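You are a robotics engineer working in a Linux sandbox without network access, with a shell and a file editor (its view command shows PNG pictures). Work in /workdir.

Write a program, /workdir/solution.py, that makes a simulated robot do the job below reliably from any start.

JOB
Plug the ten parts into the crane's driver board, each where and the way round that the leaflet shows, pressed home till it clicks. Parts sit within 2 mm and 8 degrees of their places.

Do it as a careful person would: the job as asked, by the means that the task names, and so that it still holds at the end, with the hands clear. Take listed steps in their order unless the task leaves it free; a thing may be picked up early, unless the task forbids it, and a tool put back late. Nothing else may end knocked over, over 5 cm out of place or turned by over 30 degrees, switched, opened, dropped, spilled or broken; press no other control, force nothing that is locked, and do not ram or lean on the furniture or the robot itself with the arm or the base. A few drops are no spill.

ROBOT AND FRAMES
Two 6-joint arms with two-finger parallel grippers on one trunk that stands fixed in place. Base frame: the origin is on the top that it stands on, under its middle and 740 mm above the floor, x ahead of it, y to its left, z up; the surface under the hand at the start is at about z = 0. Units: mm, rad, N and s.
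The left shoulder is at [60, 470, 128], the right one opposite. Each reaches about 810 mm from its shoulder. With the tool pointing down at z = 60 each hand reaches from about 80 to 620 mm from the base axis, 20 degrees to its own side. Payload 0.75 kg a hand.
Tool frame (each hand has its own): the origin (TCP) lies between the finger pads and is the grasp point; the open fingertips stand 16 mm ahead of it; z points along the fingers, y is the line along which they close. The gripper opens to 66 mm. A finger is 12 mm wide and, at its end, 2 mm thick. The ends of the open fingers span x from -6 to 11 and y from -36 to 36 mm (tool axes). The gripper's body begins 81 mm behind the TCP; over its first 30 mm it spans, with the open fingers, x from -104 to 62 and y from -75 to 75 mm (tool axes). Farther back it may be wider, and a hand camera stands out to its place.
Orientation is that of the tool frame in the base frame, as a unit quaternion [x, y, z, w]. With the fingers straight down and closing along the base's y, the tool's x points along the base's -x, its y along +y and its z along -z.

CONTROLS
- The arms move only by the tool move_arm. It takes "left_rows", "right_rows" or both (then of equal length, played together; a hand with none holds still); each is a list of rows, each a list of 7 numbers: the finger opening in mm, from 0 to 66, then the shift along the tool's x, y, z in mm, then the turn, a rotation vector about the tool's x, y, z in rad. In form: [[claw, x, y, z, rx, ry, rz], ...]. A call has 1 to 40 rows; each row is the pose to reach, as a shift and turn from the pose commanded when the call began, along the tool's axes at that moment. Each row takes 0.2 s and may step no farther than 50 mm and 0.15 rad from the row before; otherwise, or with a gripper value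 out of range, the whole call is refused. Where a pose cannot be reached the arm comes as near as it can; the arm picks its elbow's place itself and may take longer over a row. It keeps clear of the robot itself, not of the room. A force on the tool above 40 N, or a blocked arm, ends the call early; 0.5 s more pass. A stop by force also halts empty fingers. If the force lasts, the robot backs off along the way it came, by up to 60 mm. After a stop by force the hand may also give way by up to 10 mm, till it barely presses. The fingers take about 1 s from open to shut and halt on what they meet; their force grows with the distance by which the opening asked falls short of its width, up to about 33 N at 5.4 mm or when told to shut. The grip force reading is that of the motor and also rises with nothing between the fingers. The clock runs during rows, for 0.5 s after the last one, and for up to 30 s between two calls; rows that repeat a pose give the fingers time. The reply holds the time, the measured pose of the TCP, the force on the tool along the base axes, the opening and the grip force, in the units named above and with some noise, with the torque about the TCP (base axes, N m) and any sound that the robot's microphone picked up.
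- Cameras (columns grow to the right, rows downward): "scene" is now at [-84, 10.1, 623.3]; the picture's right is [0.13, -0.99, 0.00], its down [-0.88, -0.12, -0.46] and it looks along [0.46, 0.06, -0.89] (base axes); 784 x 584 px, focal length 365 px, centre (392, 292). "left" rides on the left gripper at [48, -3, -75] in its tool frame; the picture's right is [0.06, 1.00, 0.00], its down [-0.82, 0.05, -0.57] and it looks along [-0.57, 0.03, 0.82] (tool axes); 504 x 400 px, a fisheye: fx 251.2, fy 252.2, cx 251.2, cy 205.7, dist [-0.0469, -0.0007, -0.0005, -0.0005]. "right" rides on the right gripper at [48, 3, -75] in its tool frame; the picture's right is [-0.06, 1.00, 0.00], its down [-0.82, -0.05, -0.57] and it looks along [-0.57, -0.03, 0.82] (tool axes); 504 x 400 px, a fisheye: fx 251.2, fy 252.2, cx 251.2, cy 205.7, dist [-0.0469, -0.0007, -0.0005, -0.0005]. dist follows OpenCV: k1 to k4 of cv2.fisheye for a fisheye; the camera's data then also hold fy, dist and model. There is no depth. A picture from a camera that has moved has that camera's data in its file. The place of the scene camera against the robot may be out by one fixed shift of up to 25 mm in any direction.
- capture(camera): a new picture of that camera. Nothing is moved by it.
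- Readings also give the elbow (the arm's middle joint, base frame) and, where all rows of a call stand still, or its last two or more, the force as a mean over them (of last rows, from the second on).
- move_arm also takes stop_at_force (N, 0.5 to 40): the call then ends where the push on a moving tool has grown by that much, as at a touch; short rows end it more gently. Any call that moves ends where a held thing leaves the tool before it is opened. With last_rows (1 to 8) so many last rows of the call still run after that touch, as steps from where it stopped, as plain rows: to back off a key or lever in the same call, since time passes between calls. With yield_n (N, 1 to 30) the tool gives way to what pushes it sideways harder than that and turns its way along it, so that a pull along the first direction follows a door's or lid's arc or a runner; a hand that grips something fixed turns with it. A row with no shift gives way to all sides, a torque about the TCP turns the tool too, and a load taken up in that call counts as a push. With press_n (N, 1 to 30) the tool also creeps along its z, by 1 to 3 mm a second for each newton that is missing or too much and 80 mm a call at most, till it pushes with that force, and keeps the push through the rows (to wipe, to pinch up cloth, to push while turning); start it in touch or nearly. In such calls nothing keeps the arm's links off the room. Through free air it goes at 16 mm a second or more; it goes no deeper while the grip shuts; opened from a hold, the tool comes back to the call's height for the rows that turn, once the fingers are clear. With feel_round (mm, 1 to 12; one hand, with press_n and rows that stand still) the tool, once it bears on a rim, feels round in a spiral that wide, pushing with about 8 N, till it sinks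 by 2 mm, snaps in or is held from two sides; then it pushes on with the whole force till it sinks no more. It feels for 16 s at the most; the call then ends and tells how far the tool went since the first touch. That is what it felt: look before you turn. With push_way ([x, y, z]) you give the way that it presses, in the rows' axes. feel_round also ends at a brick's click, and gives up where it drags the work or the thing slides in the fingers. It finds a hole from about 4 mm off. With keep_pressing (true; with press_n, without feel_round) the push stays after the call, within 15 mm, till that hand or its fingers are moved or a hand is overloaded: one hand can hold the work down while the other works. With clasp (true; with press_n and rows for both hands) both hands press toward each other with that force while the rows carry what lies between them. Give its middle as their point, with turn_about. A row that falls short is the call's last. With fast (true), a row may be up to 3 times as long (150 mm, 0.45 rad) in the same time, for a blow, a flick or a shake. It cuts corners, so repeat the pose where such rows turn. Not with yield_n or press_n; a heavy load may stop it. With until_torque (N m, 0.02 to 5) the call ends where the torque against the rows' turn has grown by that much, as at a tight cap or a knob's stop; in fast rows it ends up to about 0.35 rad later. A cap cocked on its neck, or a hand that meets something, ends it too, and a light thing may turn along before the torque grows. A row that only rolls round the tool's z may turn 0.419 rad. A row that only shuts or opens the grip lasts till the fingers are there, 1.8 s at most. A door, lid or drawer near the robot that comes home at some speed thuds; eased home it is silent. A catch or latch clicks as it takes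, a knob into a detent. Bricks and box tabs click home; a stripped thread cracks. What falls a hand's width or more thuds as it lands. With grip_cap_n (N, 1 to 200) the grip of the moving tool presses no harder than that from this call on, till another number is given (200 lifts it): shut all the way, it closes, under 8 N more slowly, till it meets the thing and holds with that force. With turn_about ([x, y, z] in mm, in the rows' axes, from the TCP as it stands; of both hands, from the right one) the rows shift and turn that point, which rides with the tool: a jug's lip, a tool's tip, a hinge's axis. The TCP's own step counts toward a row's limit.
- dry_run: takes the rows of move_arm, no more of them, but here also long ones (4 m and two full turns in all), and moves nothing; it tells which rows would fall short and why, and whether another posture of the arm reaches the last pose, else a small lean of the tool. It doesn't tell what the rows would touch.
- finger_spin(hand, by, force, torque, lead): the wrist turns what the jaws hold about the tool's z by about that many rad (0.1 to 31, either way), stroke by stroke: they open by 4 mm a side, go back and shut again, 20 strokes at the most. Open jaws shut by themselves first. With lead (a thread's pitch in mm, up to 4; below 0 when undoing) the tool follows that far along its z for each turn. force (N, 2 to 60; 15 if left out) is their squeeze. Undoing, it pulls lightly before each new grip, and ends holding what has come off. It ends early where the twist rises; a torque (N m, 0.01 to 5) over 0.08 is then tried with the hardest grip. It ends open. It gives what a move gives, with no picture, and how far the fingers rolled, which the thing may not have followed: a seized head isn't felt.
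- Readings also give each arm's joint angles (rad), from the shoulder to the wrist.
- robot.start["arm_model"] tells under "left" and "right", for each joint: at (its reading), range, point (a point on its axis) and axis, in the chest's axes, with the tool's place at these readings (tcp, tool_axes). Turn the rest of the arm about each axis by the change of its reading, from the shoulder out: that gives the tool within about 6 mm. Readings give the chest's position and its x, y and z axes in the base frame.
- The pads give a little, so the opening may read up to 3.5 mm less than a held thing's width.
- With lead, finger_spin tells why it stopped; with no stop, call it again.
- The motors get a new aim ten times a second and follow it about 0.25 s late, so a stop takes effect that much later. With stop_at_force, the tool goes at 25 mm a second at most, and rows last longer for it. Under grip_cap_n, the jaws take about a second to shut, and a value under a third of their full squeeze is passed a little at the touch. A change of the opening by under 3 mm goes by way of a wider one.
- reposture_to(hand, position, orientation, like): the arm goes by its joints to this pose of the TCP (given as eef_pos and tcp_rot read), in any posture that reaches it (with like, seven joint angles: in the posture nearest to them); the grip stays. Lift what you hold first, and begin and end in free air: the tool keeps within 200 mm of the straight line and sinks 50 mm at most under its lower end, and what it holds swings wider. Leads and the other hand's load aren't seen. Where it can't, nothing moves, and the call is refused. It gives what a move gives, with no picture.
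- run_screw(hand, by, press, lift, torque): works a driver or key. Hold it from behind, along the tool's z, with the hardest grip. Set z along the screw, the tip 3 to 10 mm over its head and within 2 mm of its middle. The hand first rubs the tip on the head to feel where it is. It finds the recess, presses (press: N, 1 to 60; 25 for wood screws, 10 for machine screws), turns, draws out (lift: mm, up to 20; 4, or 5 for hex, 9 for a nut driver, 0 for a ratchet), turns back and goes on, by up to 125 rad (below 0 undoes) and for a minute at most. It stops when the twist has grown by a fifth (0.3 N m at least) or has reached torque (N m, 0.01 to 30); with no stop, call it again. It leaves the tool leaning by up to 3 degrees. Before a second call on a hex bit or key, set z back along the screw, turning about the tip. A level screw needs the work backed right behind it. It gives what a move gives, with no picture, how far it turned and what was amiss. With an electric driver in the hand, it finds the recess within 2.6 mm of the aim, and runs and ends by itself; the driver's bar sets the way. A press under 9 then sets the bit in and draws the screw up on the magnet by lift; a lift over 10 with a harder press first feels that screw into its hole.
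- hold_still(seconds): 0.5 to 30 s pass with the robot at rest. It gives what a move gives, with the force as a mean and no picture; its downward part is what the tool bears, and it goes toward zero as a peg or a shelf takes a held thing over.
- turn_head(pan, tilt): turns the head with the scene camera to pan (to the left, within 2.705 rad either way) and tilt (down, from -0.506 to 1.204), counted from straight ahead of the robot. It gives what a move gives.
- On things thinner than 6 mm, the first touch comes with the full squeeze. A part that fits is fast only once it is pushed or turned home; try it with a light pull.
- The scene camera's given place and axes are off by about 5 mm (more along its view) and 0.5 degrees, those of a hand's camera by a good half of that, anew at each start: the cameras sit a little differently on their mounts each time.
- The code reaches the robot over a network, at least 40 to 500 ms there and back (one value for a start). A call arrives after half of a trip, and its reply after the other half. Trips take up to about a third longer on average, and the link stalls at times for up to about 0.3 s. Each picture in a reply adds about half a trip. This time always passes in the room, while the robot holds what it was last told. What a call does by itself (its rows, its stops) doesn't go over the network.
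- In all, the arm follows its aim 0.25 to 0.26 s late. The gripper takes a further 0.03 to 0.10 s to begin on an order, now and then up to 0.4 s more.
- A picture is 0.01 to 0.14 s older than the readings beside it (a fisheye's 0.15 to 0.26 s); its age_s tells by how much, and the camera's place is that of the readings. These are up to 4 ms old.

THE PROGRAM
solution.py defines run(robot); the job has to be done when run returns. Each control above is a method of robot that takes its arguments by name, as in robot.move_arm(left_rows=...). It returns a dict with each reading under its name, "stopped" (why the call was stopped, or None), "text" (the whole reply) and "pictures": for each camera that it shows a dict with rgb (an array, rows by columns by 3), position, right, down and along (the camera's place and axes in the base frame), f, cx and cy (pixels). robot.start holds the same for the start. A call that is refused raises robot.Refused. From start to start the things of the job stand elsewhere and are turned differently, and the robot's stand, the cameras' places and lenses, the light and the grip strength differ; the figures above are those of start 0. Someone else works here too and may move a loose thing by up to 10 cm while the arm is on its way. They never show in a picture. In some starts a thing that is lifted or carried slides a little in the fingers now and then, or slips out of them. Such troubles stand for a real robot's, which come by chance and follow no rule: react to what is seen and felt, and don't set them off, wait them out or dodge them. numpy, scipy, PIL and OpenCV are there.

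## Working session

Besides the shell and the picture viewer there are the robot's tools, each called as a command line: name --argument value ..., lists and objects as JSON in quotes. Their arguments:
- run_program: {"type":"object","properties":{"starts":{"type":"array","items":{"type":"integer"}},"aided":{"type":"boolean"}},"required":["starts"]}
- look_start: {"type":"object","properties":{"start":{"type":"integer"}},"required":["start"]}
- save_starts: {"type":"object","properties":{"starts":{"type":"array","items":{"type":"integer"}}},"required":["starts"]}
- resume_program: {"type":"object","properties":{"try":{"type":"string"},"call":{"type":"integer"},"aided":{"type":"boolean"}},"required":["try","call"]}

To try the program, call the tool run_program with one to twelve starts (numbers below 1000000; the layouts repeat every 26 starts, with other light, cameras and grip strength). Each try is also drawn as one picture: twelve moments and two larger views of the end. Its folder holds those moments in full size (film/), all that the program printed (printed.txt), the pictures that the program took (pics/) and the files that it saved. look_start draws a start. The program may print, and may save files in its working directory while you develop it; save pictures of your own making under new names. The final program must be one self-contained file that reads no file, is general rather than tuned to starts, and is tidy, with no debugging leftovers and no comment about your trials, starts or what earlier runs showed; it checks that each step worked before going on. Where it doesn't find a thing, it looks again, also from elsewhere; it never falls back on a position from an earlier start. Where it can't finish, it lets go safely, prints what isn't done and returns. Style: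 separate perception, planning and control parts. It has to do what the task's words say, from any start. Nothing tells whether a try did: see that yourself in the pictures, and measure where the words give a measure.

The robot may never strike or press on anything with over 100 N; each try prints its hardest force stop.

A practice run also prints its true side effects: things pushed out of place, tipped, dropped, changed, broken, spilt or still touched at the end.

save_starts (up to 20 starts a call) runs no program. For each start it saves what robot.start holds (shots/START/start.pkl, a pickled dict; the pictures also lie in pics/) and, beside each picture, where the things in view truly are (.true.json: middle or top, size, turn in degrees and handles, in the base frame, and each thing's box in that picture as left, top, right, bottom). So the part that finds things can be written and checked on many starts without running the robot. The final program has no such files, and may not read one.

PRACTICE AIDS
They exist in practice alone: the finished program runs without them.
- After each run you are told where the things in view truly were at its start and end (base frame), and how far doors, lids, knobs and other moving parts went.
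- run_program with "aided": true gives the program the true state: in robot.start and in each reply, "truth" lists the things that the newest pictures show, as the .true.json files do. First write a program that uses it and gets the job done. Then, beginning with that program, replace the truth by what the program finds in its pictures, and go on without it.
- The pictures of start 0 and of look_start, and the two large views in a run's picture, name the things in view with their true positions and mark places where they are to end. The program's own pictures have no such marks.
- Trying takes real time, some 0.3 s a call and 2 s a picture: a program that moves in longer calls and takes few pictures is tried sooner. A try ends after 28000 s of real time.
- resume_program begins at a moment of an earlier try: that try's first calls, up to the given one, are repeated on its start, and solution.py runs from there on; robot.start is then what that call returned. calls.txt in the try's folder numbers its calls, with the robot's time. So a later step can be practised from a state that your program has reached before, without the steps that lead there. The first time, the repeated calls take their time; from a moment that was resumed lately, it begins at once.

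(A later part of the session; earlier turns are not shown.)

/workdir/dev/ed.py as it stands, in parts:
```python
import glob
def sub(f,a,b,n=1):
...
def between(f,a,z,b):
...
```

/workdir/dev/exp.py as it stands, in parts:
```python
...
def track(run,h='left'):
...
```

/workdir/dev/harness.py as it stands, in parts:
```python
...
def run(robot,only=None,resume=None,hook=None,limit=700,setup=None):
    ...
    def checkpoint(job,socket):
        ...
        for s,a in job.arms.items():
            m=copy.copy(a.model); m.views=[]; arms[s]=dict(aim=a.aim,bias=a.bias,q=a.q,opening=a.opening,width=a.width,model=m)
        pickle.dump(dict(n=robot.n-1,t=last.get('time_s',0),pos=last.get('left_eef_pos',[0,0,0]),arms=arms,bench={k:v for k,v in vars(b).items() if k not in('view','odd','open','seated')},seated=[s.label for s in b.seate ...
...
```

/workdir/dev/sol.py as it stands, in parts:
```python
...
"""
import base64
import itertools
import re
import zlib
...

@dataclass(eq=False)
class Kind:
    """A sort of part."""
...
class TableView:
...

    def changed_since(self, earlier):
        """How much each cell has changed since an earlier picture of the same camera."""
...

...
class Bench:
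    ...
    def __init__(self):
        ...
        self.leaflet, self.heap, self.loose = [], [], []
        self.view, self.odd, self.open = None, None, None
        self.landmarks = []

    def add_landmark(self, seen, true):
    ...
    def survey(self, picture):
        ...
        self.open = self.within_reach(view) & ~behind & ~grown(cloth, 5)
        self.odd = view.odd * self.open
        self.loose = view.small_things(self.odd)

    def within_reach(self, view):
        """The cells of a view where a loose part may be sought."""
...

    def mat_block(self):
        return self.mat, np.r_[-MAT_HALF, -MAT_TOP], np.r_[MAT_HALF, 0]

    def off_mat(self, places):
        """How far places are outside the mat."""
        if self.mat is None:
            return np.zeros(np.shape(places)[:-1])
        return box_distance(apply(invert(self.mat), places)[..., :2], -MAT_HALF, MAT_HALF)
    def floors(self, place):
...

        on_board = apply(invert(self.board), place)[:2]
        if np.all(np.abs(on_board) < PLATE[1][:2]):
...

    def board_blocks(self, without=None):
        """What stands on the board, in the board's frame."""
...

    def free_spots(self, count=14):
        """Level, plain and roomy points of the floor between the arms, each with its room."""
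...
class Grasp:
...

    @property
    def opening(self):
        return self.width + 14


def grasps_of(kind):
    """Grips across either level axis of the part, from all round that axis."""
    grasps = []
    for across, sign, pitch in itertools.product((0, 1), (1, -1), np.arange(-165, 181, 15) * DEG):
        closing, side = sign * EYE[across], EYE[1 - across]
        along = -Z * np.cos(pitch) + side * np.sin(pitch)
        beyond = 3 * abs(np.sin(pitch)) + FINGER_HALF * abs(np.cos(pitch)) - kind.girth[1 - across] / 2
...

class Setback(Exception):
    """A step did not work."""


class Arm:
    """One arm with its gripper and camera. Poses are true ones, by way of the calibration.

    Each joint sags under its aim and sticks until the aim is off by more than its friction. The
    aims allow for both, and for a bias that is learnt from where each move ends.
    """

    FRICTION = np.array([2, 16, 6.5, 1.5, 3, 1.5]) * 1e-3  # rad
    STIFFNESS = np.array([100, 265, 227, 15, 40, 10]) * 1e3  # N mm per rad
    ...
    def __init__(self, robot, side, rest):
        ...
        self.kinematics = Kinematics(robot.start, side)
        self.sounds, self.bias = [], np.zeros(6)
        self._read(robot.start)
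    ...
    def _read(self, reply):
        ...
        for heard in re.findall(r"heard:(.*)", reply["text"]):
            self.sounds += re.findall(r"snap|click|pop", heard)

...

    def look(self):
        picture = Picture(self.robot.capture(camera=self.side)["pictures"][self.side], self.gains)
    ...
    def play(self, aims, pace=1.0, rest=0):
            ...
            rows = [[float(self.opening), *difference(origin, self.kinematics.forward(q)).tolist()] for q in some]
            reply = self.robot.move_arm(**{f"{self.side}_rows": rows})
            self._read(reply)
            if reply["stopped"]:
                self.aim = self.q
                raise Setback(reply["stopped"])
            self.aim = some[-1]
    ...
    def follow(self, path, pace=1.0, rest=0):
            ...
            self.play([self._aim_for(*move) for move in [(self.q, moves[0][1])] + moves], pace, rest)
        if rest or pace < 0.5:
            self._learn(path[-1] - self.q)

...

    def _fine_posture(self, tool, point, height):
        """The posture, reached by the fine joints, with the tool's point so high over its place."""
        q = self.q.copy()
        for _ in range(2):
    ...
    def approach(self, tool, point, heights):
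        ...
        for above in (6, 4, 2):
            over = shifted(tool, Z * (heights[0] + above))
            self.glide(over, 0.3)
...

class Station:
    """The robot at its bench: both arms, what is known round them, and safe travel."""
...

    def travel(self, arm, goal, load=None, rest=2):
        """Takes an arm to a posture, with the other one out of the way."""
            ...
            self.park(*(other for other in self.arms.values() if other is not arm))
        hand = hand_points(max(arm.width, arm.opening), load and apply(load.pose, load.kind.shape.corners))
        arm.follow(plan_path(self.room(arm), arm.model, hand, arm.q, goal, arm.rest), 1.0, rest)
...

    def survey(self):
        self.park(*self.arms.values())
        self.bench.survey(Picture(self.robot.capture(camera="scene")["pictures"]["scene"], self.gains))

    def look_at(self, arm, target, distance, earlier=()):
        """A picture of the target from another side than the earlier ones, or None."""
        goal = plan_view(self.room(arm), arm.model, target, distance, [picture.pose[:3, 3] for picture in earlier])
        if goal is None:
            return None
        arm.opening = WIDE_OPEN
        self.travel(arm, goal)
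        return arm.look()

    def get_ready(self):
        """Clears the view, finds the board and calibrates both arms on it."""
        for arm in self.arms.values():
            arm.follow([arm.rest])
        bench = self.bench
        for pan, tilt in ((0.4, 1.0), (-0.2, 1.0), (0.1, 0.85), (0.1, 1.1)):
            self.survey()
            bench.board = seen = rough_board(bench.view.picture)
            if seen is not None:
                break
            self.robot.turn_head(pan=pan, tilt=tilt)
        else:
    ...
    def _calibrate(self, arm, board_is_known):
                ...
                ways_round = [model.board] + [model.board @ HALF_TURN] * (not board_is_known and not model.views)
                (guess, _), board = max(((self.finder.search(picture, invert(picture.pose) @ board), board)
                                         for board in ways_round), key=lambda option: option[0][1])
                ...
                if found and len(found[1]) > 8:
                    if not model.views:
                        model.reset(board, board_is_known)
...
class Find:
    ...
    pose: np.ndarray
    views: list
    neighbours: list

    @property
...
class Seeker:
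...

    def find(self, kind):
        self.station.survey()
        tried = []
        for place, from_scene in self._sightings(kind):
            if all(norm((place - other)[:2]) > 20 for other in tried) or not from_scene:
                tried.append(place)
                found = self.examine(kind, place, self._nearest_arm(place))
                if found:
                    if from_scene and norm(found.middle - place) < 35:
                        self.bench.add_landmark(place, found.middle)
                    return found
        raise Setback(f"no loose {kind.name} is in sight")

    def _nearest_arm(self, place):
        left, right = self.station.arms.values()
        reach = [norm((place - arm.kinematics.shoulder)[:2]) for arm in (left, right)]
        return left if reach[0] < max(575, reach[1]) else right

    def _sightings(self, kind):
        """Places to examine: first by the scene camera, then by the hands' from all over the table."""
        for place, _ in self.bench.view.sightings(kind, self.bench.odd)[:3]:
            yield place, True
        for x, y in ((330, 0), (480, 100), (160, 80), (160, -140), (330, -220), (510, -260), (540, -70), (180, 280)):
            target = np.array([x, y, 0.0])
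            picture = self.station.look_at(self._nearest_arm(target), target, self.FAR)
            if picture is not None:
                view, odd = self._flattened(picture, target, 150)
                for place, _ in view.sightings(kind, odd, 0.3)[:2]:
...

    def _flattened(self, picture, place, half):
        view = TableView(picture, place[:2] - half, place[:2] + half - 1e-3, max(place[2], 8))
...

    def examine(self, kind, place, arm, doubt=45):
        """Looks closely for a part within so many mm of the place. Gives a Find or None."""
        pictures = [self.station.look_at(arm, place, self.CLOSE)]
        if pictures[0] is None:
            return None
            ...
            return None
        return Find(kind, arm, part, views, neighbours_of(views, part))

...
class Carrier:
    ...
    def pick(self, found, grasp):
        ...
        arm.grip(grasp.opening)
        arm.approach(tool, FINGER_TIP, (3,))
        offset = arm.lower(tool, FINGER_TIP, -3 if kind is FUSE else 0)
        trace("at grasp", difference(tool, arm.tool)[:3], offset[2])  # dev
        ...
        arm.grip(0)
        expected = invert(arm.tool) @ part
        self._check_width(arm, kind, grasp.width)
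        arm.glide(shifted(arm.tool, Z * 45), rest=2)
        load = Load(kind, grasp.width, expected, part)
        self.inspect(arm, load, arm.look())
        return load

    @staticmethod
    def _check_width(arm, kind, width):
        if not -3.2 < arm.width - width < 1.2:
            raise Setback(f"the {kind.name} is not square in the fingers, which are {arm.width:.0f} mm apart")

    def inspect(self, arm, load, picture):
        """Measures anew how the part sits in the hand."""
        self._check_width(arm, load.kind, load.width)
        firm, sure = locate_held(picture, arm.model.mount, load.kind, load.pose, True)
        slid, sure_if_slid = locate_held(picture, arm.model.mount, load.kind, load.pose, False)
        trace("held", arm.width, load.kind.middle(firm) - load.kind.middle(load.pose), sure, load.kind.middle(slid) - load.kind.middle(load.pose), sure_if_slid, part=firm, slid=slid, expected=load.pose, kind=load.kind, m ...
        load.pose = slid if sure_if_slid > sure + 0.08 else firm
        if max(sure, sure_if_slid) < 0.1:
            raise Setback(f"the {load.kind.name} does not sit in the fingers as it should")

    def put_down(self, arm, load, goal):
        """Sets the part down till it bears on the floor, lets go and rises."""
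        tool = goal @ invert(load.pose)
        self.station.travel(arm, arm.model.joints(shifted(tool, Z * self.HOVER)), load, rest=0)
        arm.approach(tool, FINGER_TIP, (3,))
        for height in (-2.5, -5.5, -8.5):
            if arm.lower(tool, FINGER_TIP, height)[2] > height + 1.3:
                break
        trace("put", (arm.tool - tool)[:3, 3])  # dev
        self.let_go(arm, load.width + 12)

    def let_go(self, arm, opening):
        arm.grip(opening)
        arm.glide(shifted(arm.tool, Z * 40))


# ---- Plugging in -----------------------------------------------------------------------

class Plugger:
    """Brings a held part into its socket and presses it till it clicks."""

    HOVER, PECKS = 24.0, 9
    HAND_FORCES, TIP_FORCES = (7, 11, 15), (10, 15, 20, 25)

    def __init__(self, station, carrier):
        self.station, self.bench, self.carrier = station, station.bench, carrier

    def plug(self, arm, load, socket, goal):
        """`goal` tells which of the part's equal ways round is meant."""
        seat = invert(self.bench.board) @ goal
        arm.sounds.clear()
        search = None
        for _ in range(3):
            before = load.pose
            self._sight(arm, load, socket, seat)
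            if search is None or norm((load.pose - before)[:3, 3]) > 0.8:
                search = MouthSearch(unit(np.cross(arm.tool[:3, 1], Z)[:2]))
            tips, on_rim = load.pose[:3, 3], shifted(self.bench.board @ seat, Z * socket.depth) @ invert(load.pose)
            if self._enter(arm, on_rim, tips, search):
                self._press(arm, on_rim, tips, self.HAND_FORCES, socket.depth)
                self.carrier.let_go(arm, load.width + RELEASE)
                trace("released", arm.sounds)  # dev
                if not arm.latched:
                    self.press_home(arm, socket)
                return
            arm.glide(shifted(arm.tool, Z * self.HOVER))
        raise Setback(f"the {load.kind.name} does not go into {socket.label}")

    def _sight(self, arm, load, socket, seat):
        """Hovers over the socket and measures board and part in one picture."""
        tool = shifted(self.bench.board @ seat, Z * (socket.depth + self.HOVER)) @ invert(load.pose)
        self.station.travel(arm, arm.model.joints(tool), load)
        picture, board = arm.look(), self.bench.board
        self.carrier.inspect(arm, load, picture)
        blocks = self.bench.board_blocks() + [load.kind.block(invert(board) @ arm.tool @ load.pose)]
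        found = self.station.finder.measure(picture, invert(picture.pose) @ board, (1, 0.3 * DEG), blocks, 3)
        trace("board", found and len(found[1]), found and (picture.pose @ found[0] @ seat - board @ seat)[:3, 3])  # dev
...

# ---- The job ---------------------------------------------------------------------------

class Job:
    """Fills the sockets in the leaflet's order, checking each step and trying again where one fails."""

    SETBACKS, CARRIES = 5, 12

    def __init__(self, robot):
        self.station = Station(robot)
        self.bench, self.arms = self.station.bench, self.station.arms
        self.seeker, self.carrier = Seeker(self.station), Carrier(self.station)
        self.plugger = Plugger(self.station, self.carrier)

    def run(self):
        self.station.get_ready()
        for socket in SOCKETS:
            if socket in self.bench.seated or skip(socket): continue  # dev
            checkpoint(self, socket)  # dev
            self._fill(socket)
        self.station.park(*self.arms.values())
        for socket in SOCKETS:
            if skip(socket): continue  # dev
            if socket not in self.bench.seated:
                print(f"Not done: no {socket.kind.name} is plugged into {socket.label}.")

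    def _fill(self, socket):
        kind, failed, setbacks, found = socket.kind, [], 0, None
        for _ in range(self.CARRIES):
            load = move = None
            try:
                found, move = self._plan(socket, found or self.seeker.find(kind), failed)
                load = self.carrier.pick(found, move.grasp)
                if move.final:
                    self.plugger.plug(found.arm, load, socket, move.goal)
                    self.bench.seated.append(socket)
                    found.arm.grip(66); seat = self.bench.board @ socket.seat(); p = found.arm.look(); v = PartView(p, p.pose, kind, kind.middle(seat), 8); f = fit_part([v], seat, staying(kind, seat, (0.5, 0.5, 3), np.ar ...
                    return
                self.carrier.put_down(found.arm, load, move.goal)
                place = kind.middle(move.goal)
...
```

View /tmp/a.png

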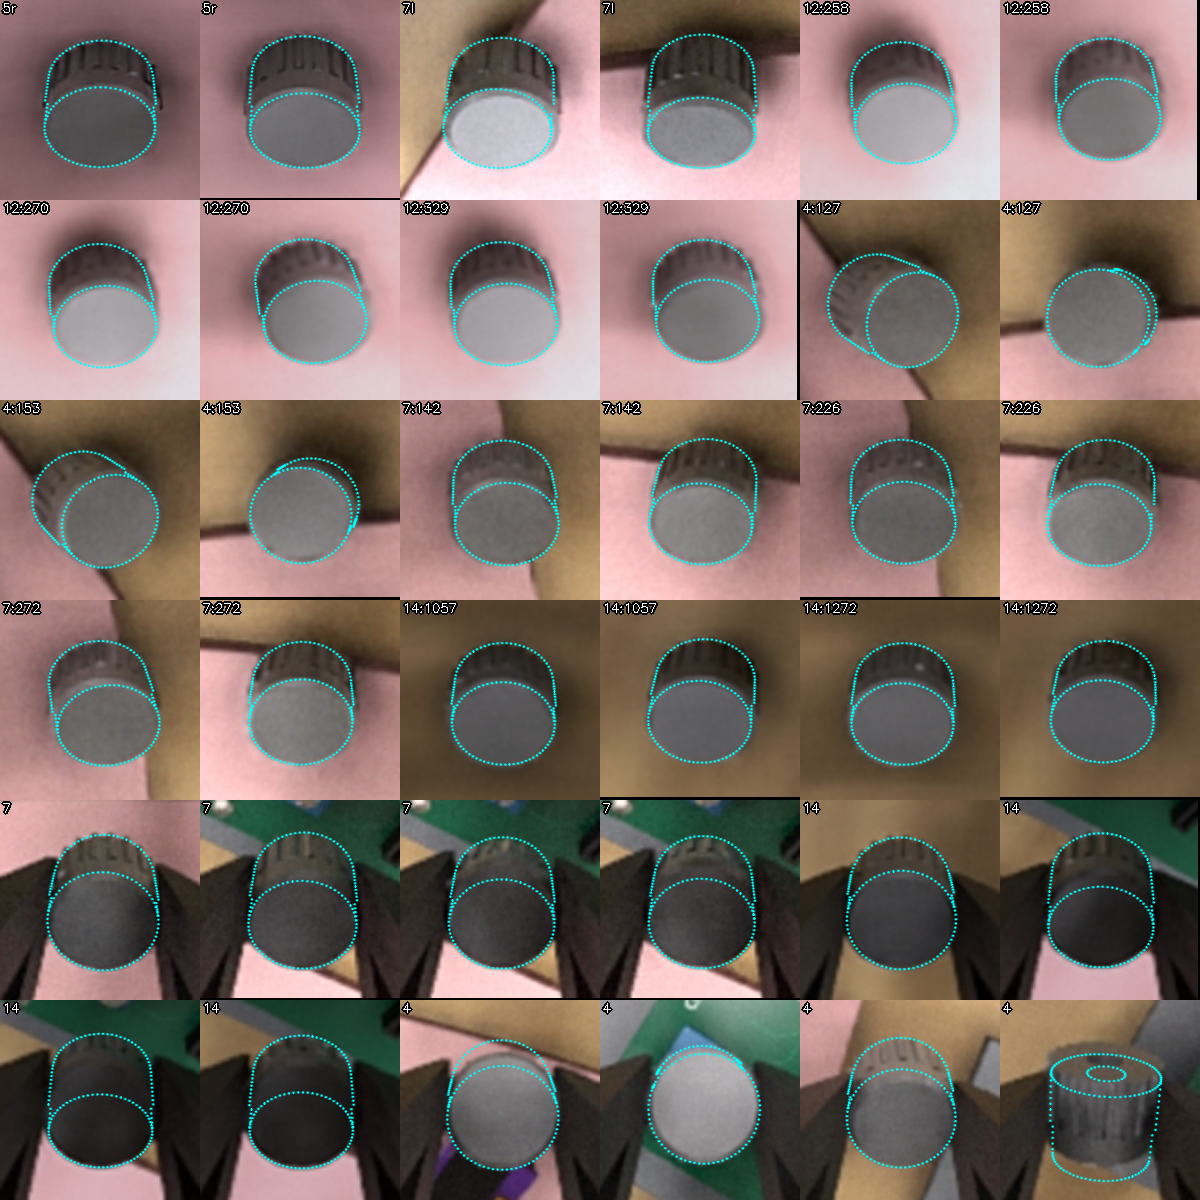

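```bash
cd /workdir; cat > /tmp/e.py <<'EOF'
from ed import *
# ---------- perception
sub('21_','''    def changed_since(''','''    def behind(self, blocks, margin):
        """The cells that those boxes hide from the camera."""
        hidden = np.zeros(self.seen.size, bool)
        for frame, low, high in blocks:
            hidden |= hidden_by(apply(invert(frame), self.places.reshape(-1, 3)),
                                (invert(frame) @ self.picture.pose)[:3, 3], [low - margin], [high + margin])
        return hidden.reshape(self.seen.shape)

    def changed_since(''')
open('src/24_parts.py','a').write('''

def judge_seat(picture, kind, seat):
    """Whether a part looks as if it sits home in its seat, and whether it looks turned about."""
    def reading(way_round):
        pull = staying(kind, way_round, (0.5, 0.5, 3), np.array([3, 3, 2]) * DEG)
        return max((fit_part([view], shifted(way_round, Z * lift), pull) for lift in (0, 3, 6)), key=view.score)

    view = PartView(picture, picture.pose, kind, kind.middle(seat), 8)
    part = reading(seat)
    sure = certainty([view], part)
    turned_about = kind.turns == 1 and certainty([view], reading(seat @ HALF_TURN)) > max(sure + 0.1, 0.3)
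    trace("seat", (part - seat)[:3, 3], turn_angle(part, seat) / DEG, sure, certainty([view], reading(seat @ HALF_TURN)), part=part, kind=kind)  # dev
    return sure > 0.15 and abs((part - seat)[2, 3]) < 2.5 and turn_angle(part, seat) < 7 * DEG, turned_about
''')
sub('25_','''        self.view, self.odd, self.open = None, None, None
''','''        self.view, self.odd, self.open = None, None, None
        self.bare = None  # a picture with nothing loose on the board
''')
between('25_','''        self.odd = view.odd * self.open''','''    def mat_block(''','''        self.bare = self.bare or picture
        on_board = view.behind([(self.board, *PLATE)], 10) & ~view.behind(self.in_base(self.seated_blocks()), 5)
        self.odd = np.maximum(view.odd * self.open, view.changed_since(self.bare) * on_board)
        self.loose = view.small_things(view.odd * self.open)

    def within_reach(self, view):
        """The cells of a view, off the board, where a loose part may be sought."""
        x, y, _ = np.moveaxis(view.places, 2, 0)
        off_robot = (np.hypot(x, y) > 62) & (np.hypot(x - 60, np.abs(y) - 470) > 150)
        return ((x > 20) & (x < 690) & (np.abs(y) < 450) & off_robot
                & ~view.covered_by((self.board, *PLATE), 4) & ~view.behind(self.leaflet, 2))

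    def is_on_board(self, place, half=PLATE[1][:2]):
        return np.all(np.abs(apply(invert(self.board), place)[:2]) < half)

''')
between('25_','''        on_board = apply(invert(self.board), place)[:2]''','''        if self.mat is None:
            return [floor''','''        if self.is_on_board(place):
            return [floor(BOARD_TOP), floor(BOARD_TOP + (7 if self.is_on_board(place, BOARD_HALF) else PLATE[1][2]))]
''')
between('25_','    def board_blocks(','    def free_spots(','''    def in_base(self, blocks_on_board):
        return [(self.board @ frame, low, high) for frame, low, high in blocks_on_board]

    def seated_blocks(self):
        return [socket.kind.block(socket.seat()) for socket in self.seated]

    def board_blocks(self):
        """What stands on the board, in the board's frame."""
        return [socket.block() for socket in SOCKETS] + self.seated_blocks()

    def fixed_blocks(self):
        slabs = [(np.eye(4), *PLATE), (np.eye(4), np.r_[-BOARD_HALF, PLATE[1][2]], np.r_[BOARD_HALF, 0])]
        return self.in_base(slabs + self.board_blocks()) + self.leaflet + ROBOT_BLOCKS

    def loose_blocks(self):
        return self.loose + self.heap + ([] if self.mat is None else [self.mat_block()])

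    def revise(self, place, neighbours):
        """Replaces the small things round a place by those seen from close by."""
        self.loose = [block for block in self.loose if norm((block[0][:3, 3] - place)[:2]) > 60] + neighbours

''')
# ---------- arm
sub('40_','''class Setback(Exception):
    """A step did not work."""
''','''class Setback(Exception):
    """A step did not work."""


@dataclass
class Load:
    """A part in a hand."""
    kind: Kind
    width: float
    pose: np.ndarray  # in the tool's frame
    source: np.ndarray  # where it lay
''')
sub('40_','self.sounds, self.bias = [], np.zeros(6)','self.bias, self.load = np.zeros(6), None\n        self.clicks = 0  # parts heard to snap in, less those heard to pop out')
between('40_','''            self.sounds += re''','''    @property
    def tool''','''            self.clicks += heard.count("snap") - heard.count("pop")

''')
between('40_','''    @property
    def latched''','''    def look(''','')
sub('40_','''            reply = self.robot.move_arm(**{f"{self.side}_rows": rows})
''','''            try:
                reply = self.robot.move_arm(**{f"{self.side}_rows": rows})
            except self.robot.Refused as refusal:
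                raise Setback(refusal) from None
''')
sub('40_','''        if rest or pace < 0.5:
''','''        if np.abs(path[-1] - self.q).max() > 0.07:
            self.aim = self._aim_for(self.q, 0)
            raise Setback(f"the {self.side} arm did not get where it was sent")
        if rest or pace < 0.5:
''')
sub('40_','''    def _fine_posture(self, tool, point, height):
        """The posture, reached by the fine joints, with the tool's point so high over its place."""
        q = self.q.copy()''','''    def _fine_posture(self, tool, point, height, start=None):
        """The posture, reached by the fine joints, with the tool's point so high over its place."""
        q = np.array(self.q if start is None else start)''')
sub('40_','''over = shifted(tool, Z * (heights[0] + above))''','''over = self.model.tool(self._fine_posture(tool, point, heights[0] + above, self.model.joints(tool)))''')
# ---------- station
between('41_','@dataclass\nclass Load','class Station','')
sub('41_','''    def travel(self, arm, goal, load=None, rest=2):''','''    @property
    def clicks(self):
        return sum(arm.clicks for arm in self.arms.values())

    def arm_for(self, place):
        """The arm to look at a place with: the one on the board's side, if it reaches."""
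        left, right = self.arms.values()
        reach = [norm((place - arm.kinematics.shoulder)[:2]) for arm in (left, right)]
        return left if reach[0] < max(575, reach[1]) else right

    def travel(self, arm, goal, rest=2):''')
sub('41_','''        hand = hand_points(max(arm.width, arm.opening), load and apply(load.pose, load.kind.shape.corners))''','''        hand = hand_points(max(arm.width, arm.opening), arm.load and apply(arm.load.pose, arm.load.kind.shape.corners))''')
between('41_','    def survey(self):','    def look_at(','''    def survey(self):
        """Looks over the table with the scene camera. Gives the board's rough pose, or None."""
        self.park(*self.arms.values())
        self.bench.survey(Picture(self.robot.capture(camera="scene")["pictures"]["scene"], self.gains))
        return rough_board(self.bench.view.picture)

    def catch_up(self):
        """Surveys the table, and measures the board anew if it has been moved."""
        seen, bench = self.survey(), self.bench
        if seen is not None and norm((seen - bench.board)[:2, 3]) > 20:
            picture = self.look_at(self.arms["left"], seen[:3, 3], 220)
            found = picture and self._read_board(picture, [seen, seen @ HALF_TURN])[0]
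            if found and norm((picture.pose @ found[0] - bench.board)[:3, 3]) > 5:
                bench.board, bench.bare = picture.pose @ found[0], None
            self.survey()

    def _read_board(self, picture, guesses):
        """The board's measurement (or None) in a picture from a hand, and the guess that it bears out."""
        (rough, _), guess = max(((self.finder.search(picture, invert(picture.pose) @ guess), guess)
                                 for guess in guesses), key=lambda option: option[0][1])
        found = self.finder.measure(picture, rough)
        return found if found and len(found[1]) > 8 else None, guess

''')
sub('41_','''            self.survey()
            bench.board = seen = rough_board(bench.view.picture)
''','''            bench.board = seen = self.survey()
''')
between('41_','''                (guess, _), board = max(''','''                    if not model.views:''','''                found, board = self._read_board(picture, ways_round)
                if found:
''')
# ---------- seeker
between('42_','    def find(self, kind):','    def _flattened(','''    def find(self, kind):
        """A loose part of that kind, or None."""
        self.station.catch_up()
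        for place, _ in self.bench.view.sightings(kind, self.bench.odd)[:4]:
            found = self.examine(kind, place)
            if found:
                if norm(found.middle - place) < 35:
                    self.bench.add_landmark(place, found.middle)
                return found
        return self._sweep(kind)

    def _sweep(self, kind):
        """Seeks a part all over the table with the hands' cameras."""
        tried = []
        for target in np.array([(x, y, 0.0) for y in (40, 210, 380, -130, -300) for x in (150, 320, 490)]):
            picture = self.station.look_at(self.station.arm_for(target), target, self.FAR)
            if picture is not None:
                view, odd = self._flattened(picture, target, 150)
                for place, _ in view.sightings(kind, odd, 0.3)[:2]:
                    if all(norm(place - other) > 20 for other in tried):
                        tried.append(place)
                        found = self.examine(kind, place)
                        if found:
                            return found
        return None

''')
between('42_','    def examine(','        if pictures[0] is None','''    def examine(self, kind, place, doubt=45, arm=None):
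        """Looks closely for a part within so many mm of the place. Gives a Find or None."""
        arm = arm or self.station.arm_for(place)
        pictures = [self.station.look_at(arm, place, self.CLOSE)]
''')
sub('42_','''        return Find(kind, arm, part, views, neighbours_of(views, part))''','''        self.bench.revise(place, neighbours_of(views, part))
        return Find(kind, arm, part)''')
sub('42_','''    views: list
    neighbours: list
''','')
sub('42_','''        for place, _ in self.bench.view.sightings(kind, self.bench.odd)[:4]:''','''        for place in self.bench.sightings(kind)[:4]:''')
sub('25_','''    def within_reach(''','''    def sightings(self, kind):
        """Where the last survey suggests such a part, the likeliest place first."""
        eye, places = self.view.picture.pose[:3, 3], []
        for place, _ in self.view.sightings(kind, self.odd):
            higher = place + (eye - place) * BOARD_TOP / (eye - place)[2]
            places.append(higher if self.is_on_board(higher) else place)
        return places

    def within_reach(''')
# ---------- carrier
between('43_','''        expected = invert(arm.tool) @ part''',None,'''        self._check_width(arm, kind, grasp.width)
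        arm.load = Load(kind, grasp.width, invert(arm.tool) @ part, part)
        arm.glide(shifted(arm.tool, Z * 45), rest=2)
        self.inspect(arm)

    @staticmethod
    def _check_width(arm, kind, width):
        if not -3.2 < arm.width - width < 1.2:
            raise Setback(f"the {kind.name} is not square in the fingers, which are {arm.width:.0f} mm apart")

    def inspect(self, arm):
        """Measures anew how the load sits in the hand, and gives the picture."""
        load, picture = arm.load, arm.look()
        self._check_width(arm, load.kind, load.width)
        firm, sure = locate_held(picture, arm.model.mount, load.kind, load.pose, True)
        slid, sure_if_slid = locate_held(picture, arm.model.mount, load.kind, load.pose, False)
        trace("held", arm.width, load.kind.middle(firm) - load.kind.middle(load.pose), sure, load.kind.middle(slid) - load.kind.middle(load.pose), turn_angle(slid, load.pose) / DEG, sure_if_slid, part=firm, slid=slid, expected=load.pose, kind=load.kind, mount=arm.model.mount)  # dev
        load.pose = slid if sure_if_slid > sure + 0.11 else firm
        if max(sure, sure_if_slid) < 0.1:
            raise Setback(f"the {load.kind.name} does not sit in the fingers as it should")
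        return picture

    def put_down(self, arm, goal):
        """Sets the load down till it bears on the floor, lets go and rises."""
        tool = goal @ invert(arm.load.pose)
        self.station.travel(arm, arm.model.joints(shifted(tool, Z * self.HOVER)), rest=0)
        arm.approach(tool, FINGER_TIP, (3,))
        for height in (-2.5, -5.5, -8.5):
            if arm.lower(tool, FINGER_TIP, height)[2] > height + 1.3:
                break
        trace("put", (arm.tool - tool)[:3, 3])  # dev
        self.let_go(arm, 12)

    @staticmethod
    def let_go(arm, wider):
        arm.grip(max(arm.width + 1 + wider, arm.opening))
        arm.load = None
        arm.glide(shifted(arm.tool, Z * 40))

    def unload(self, arm):
        """Empties the hand after a setback: a part that is still held goes back onto the table."""
        load, bench = arm.load, self.station.bench
        if load:
            arm.grip(0)
        if not load or arm.width < 3:
            return self.let_go(arm, RELEASE if arm.opening == 0 else 0)
        foot = np.r_[load.kind.middle(load.source)[:2], load.kind.bottom(load.source)]
        goals = [load.source] * (not bench.is_on_board(foot))
        goals += [shifted(load.source, spot - foot) for spot, _ in bench.free_spots()]
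        reached = [goal for goal in goals if arm.kinematics.leeway(arm.model.joints(goal @ invert(load.pose))) > -0.05]
        arm.glide(shifted(arm.tool, Z * 15))
        return self.put_down(arm, next(iter(reached), load.source))
''')
sub('43_','arm.approach(tool, FINGER_TIP, (3,))\n        offset','arm.approach(tool, FINGER_TIP, (5, 2.5))\n        offset')
open('src/44_plug.py','w').write('''

# ---- Plugging in -----------------------------------------------------------------------

class Plugger:
    """Brings a held part into its socket and presses it till it clicks."""

    HOVER, PECKS = 24.0, 8
    HAND_FORCES, TIP_FORCES = (7, 12), (10, 15, 20, 25)

    def __init__(self, station, carrier):
        self.station, self.bench, self.carrier = station, station.bench, carrier

    def plug(self, arm, socket, goal):
        """Plugs the arm's load in. `goal` tells which of its equal ways round is meant."""
        load, seat, clicks, search = arm.load, invert(self.bench.board) @ goal, arm.clicks, None
        for _ in range(3):
            before = load.pose
            self._sight(arm, shifted(seat, Z * (socket.depth + self.HOVER)))
            if search is None or norm((load.pose - before)[:3, 3]) > 0.8:
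                search = MouthSearch(unit(np.cross(arm.tool[:3, 1], Z)[:2]))
            tips, on_rim = load.pose[:3, 3], shifted(self.bench.board @ seat, Z * socket.depth) @ invert(load.pose)
            if self._enter(arm, on_rim, tips, search):
                break
        else:
            raise Setback(f"the {load.kind.name} does not go in")
        self._press(arm, shifted(on_rim, -Z * socket.depth), tips, self.HAND_FORCES, clicks)
        self.carrier.let_go(arm, RELEASE)
        trace("released", arm.clicks - clicks)  # dev
        if arm.clicks <= clicks:
            self.press_home(arm, socket)
        if not self.is_home(arm, socket, arm.clicks > clicks):
            raise Setback(f"the {load.kind.name} is not home")

    def _sight(self, arm, hover):
        """Holds the load at that pose over the board, and measures both in one picture."""
        load, board = arm.load, self.bench.board
        tool = board @ hover @ invert(load.pose)
        if norm((tool - arm.tool)[:2, 3]) < 10:
            arm.glide(shifted(arm.tool, Z * (tool - arm.tool)[2, 3]), rest=2)
        else:
            self.station.travel(arm, arm.model.joints(tool))
        picture = self.carrier.inspect(arm)
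        blocks = self.bench.board_blocks() + [load.kind.block(invert(board) @ arm.tool @ load.pose)]
        found = self.station.finder.measure(picture, invert(picture.pose) @ board, (1, 0.3 * DEG), blocks, 3)
        trace("board", found and len(found[1]), found and (picture.pose @ found[0] @ hover - board @ hover)[:3, 3])  # dev
        if found:
            self.bench.board = picture.pose @ found[0]

    def _enter(self, arm, on_rim, tips, search):
        """Sets the part down lightly here and there till it sinks in. Tells if it did."""
        clicks = arm.clicks
        arm.approach(shifted(on_rim, np.r_[search.best(), 0]), tips, (6, 4, 2))
        for peck in range(self.PECKS):
            aside = np.r_[search.best(), 0]
            offset = aside + arm.lower(shifted(on_rim, aside), tips, -3.5, 4 if peck else None)
            if -2.5 < offset[2] < -0.9:
                offset = aside + arm.lower(shifted(on_rim, aside), tips, -6)
            trace("peck", aside[:2], offset, arm.clicks - clicks, tool=arm.tool)  # dev
            if arm.clicks > clicks or (offset[2] < -2.5 and norm(offset[:2]) < 2.6):
                return True
            search.missed(offset[:2])
        return False

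    @staticmethod
    def _press(arm, home, point, forces, clicks):
        """Presses ever harder toward that pose till there is one more click; then eases off."""
        for force in forces:
            offset = apply(arm.tool - home, point)
            if arm.clicks > clicks or offset[2] < -4 or norm(offset[:2]) > 4:
                break
            arm.press(point, force)
            trace("  press", force, apply(arm.tool - home, point), rotvec(arm.tool @ invert(home)) / DEG, arm.clicks - clicks)  # dev
        arm.press(point, 1)

    def press_home(self, arm, socket):
        """Presses on the top of a part that stands in its socket, with the tips of the shut fingers."""
        top = max(piece.high[2] for piece in socket.kind.shape.solids if np.all(piece.low[:2] * piece.high[:2] < 0))
        place, clicks = apply(self.bench.board @ socket.seat(), Z * top), arm.clicks
        yaw = heading(place - arm.kinematics.shoulder) - np.clip(arm.q[5], -2.5, 2.5)
        tool = pose(facing(yaw), place) @ pose(shift=-FINGER_TIP)
        self.station.travel(arm, arm.model.joints(shifted(tool, Z * 35)))
        arm.grip(0)
        arm.approach(tool, FINGER_TIP, (socket.depth + 1,))
        arm.lower(tool, FINGER_TIP, -1)
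        self._press(arm, tool, FINGER_TIP, self.TIP_FORCES, clicks)
        arm.glide(shifted(arm.tool, Z * 35))
        trace("pressed on top", arm.clicks - clicks)  # dev

    def is_home(self, arm, socket, clicked):
        """Looks at the socket under the hand. A click counts for more than a doubtful picture."""
        arm.grip(WIDE_OPEN)
        looks_home, turned_about = judge_seat(arm.look(), socket.kind, self.bench.board @ socket.seat())
        return (clicked or looks_home) and not turned_about
''')
open('src/45_job.py','w').write('''

# ---- The job ---------------------------------------------------------------------------

class Job:
    """Fills the sockets in the leaflet's order, checking each step and trying again where one fails."""

    ROUNDS, SETBACKS, CARRIES = 3, 6, 14

    def __init__(self, robot):
        self.station = Station(robot)
        self.bench, self.arms = self.station.bench, self.station.arms
        self.seeker, self.carrier = Seeker(self.station), Carrier(self.station)
        self.plugger = Plugger(self.station, self.carrier)

    def run(self):
        if any(self._attempt("Getting ready", self.station.get_ready) for _ in range(self.ROUNDS)):
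            for _ in range(self.ROUNDS):
                for socket in SOCKETS:
                    if skip(socket): continue  # dev
                    if socket not in self.bench.seated:
                        checkpoint(self, socket)  # dev
                        self._fill(socket)
                self._attempt("Last check", self._review)
        any(self._attempt("Standing clear", self.station.park, *self.arms.values()) for _ in range(self.ROUNDS))
        for socket in SOCKETS:
            if skip(socket): continue  # dev
            if socket not in self.bench.seated:
                print(f"Not done: no {socket.kind.name} is plugged into {socket.label}.")

    def _attempt(self, label, step, *arguments):
        """Takes a step and tells if it went through. After a setback the hands are emptied safely."""
        try:
            step(*arguments)
            return True
        except Setback as setback:
            print(f"{label}: {setback}")
        for arm in self.arms.values():
            for _ in range(3 if np.abs(arm.q - arm.rest).max() > 0.1 else 0):
                with contextlib.suppress(Setback):
                    self.carrier.unload(arm)
                    break
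        return False

    def _fill(self, socket):
        shunned = []
        any(self._attempt(socket.label, self._fetch, socket, shunned) for _ in range(self.SETBACKS))

    def _fetch(self, socket, shunned):
        """Finds a part and carries it, by stages if need be, into the socket.

        `shunned` gathers the tool poses of the grips that came to nothing.
        """
        found = self.seeker.find(socket.kind)
        if found is None:
            print(f"{socket.label}: no loose {socket.kind.name} is in sight")
            return
        for _ in range(self.CARRIES):
            found, move = self._plan(socket, found, shunned)
            shunned.append(found.pose @ move.grasp.tool)
            self.carrier.pick(found, move.grasp)
            if move.final:
                self.plugger.plug(found.arm, socket, move.goal)
                self.bench.seated.append(socket)
                return
            self.carrier.put_down(found.arm, move.goal)
            shunned.pop()
            found = self._see_again(socket.kind, socket.kind.middle(move.goal))
        raise Setback(f"the {socket.kind.name} cannot be brought the right way round")

    def _see_again(self, kind, place, arm=None):
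        found = self.seeker.examine(kind, place, 20, arm)
        if found is None:
            raise Setback(f"the {kind.name} is not where it was")
        return found

    def _plan(self, socket, found, shunned):
        """The next carry, and the part as seen by the arm that is to make it."""
        fixed = {side: Room(self.station.fixed_blocks(arm)) for side, arm in self.arms.items()}
        models = {side: arm.model for side, arm in self.arms.items()}
        for sides in (list(self.arms), None):
            loose = Room(self.bench.loose_blocks() + ROBOT_BLOCKS)
            planner = RoutePlanner(socket, self.bench.board, models, fixed, loose, self.bench.free_spots())
            move = planner.first_move(found.pose, sides or [found.arm.side], shunned)
            if move is None:
                raise Setback(f"no hand can get at the {socket.kind.name}")
            trace("plan", move.side, "final" if move.final else found.kind.middle(move.goal), move.goal[2, :3], "w", move.grasp.width, "along", move.grasp.tool[:3, 2], (found.pose @ move.grasp.tool)[:3, 2])  # dev
            if move.side == found.arm.side:
                break
            found = self._see_again(socket.kind, found.middle, self.arms[move.side])
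        return found, move

    def _review(self):
        """If a click is missing, presses the parts again and strikes off those that are not home."""
        arm, seated = self.arms["left"], self.bench.seated
        for socket in seated[::-1]:
            if self.station.clicks < len(seated):
                clicks = arm.clicks
                self.plugger.press_home(arm, socket)
                if not self.plugger.is_home(arm, socket, arm.clicks > clicks):
                    seated.remove(socket)


def run(robot):
    Job(robot).run()
''')
sub('45_','3, 6, 14','3, 6, 7')
sub('00_','import base64\n','import base64\nimport contextlib\n')
sub('10_',', 10.8)',', 11.3)',0)
EOF
./py /tmp/e.py; sed -i 's/aim=a.aim,bias=a.bias,/aim=a.aim,bias=a.bias,clicks=a.clicks,/' dev/harness.py; ./mk "limit=620,setup='Job.SETBACKS=3;Job.ROUNDS=1'"; python3 -m pyflakes dev/sol.py 2>/dev/null | head
free -m
```

```text
               total        used        free      shared  buff/cache   available
Mem:            3984         356        3269          13         585        3628
Swap:              0           0           0
```

```bash
cd /workdir; cat > /tmp/t.py <<'EOF'
from exp import *
for r in ('013_start1','013_start14'):
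  for h in ('left','right'):
    T=track(r,h); print(np.abs([t['aim']-t['q'] for t in T]).max(0)*1e3)
L=base.load('013_start1'); w=np.diff([e['wall'] for e in L]); c=np.array([e['call']=='capture' for e in L[1:]]); print(w[c].mean(),w[c].sum(),w[~c].mean(),w[~c].sum())
EOF
./py /tmp/t.py; rm -rf runs/003* runs/004* runs/007* runs/008* runs/011*; df -h . | tail -1; du -sh runs/013_start1
```

```text
[ 7.63 46.25 29.2  18.91 19.68 22.75]
[13.09 49.71 20.55 20.79 20.53 11.81]
[19.44 40.03 19.38 19.91 15.6  23.2 ]
[ 8.17 49.97 31.06 24.04 28.31 16.72]
2.1825544081236186 124.40560126304626 3.5614129304885864 548.4575912952423
/dev/vda        252G  2.8G   79G   4% /
44M	runs/013_start1
```

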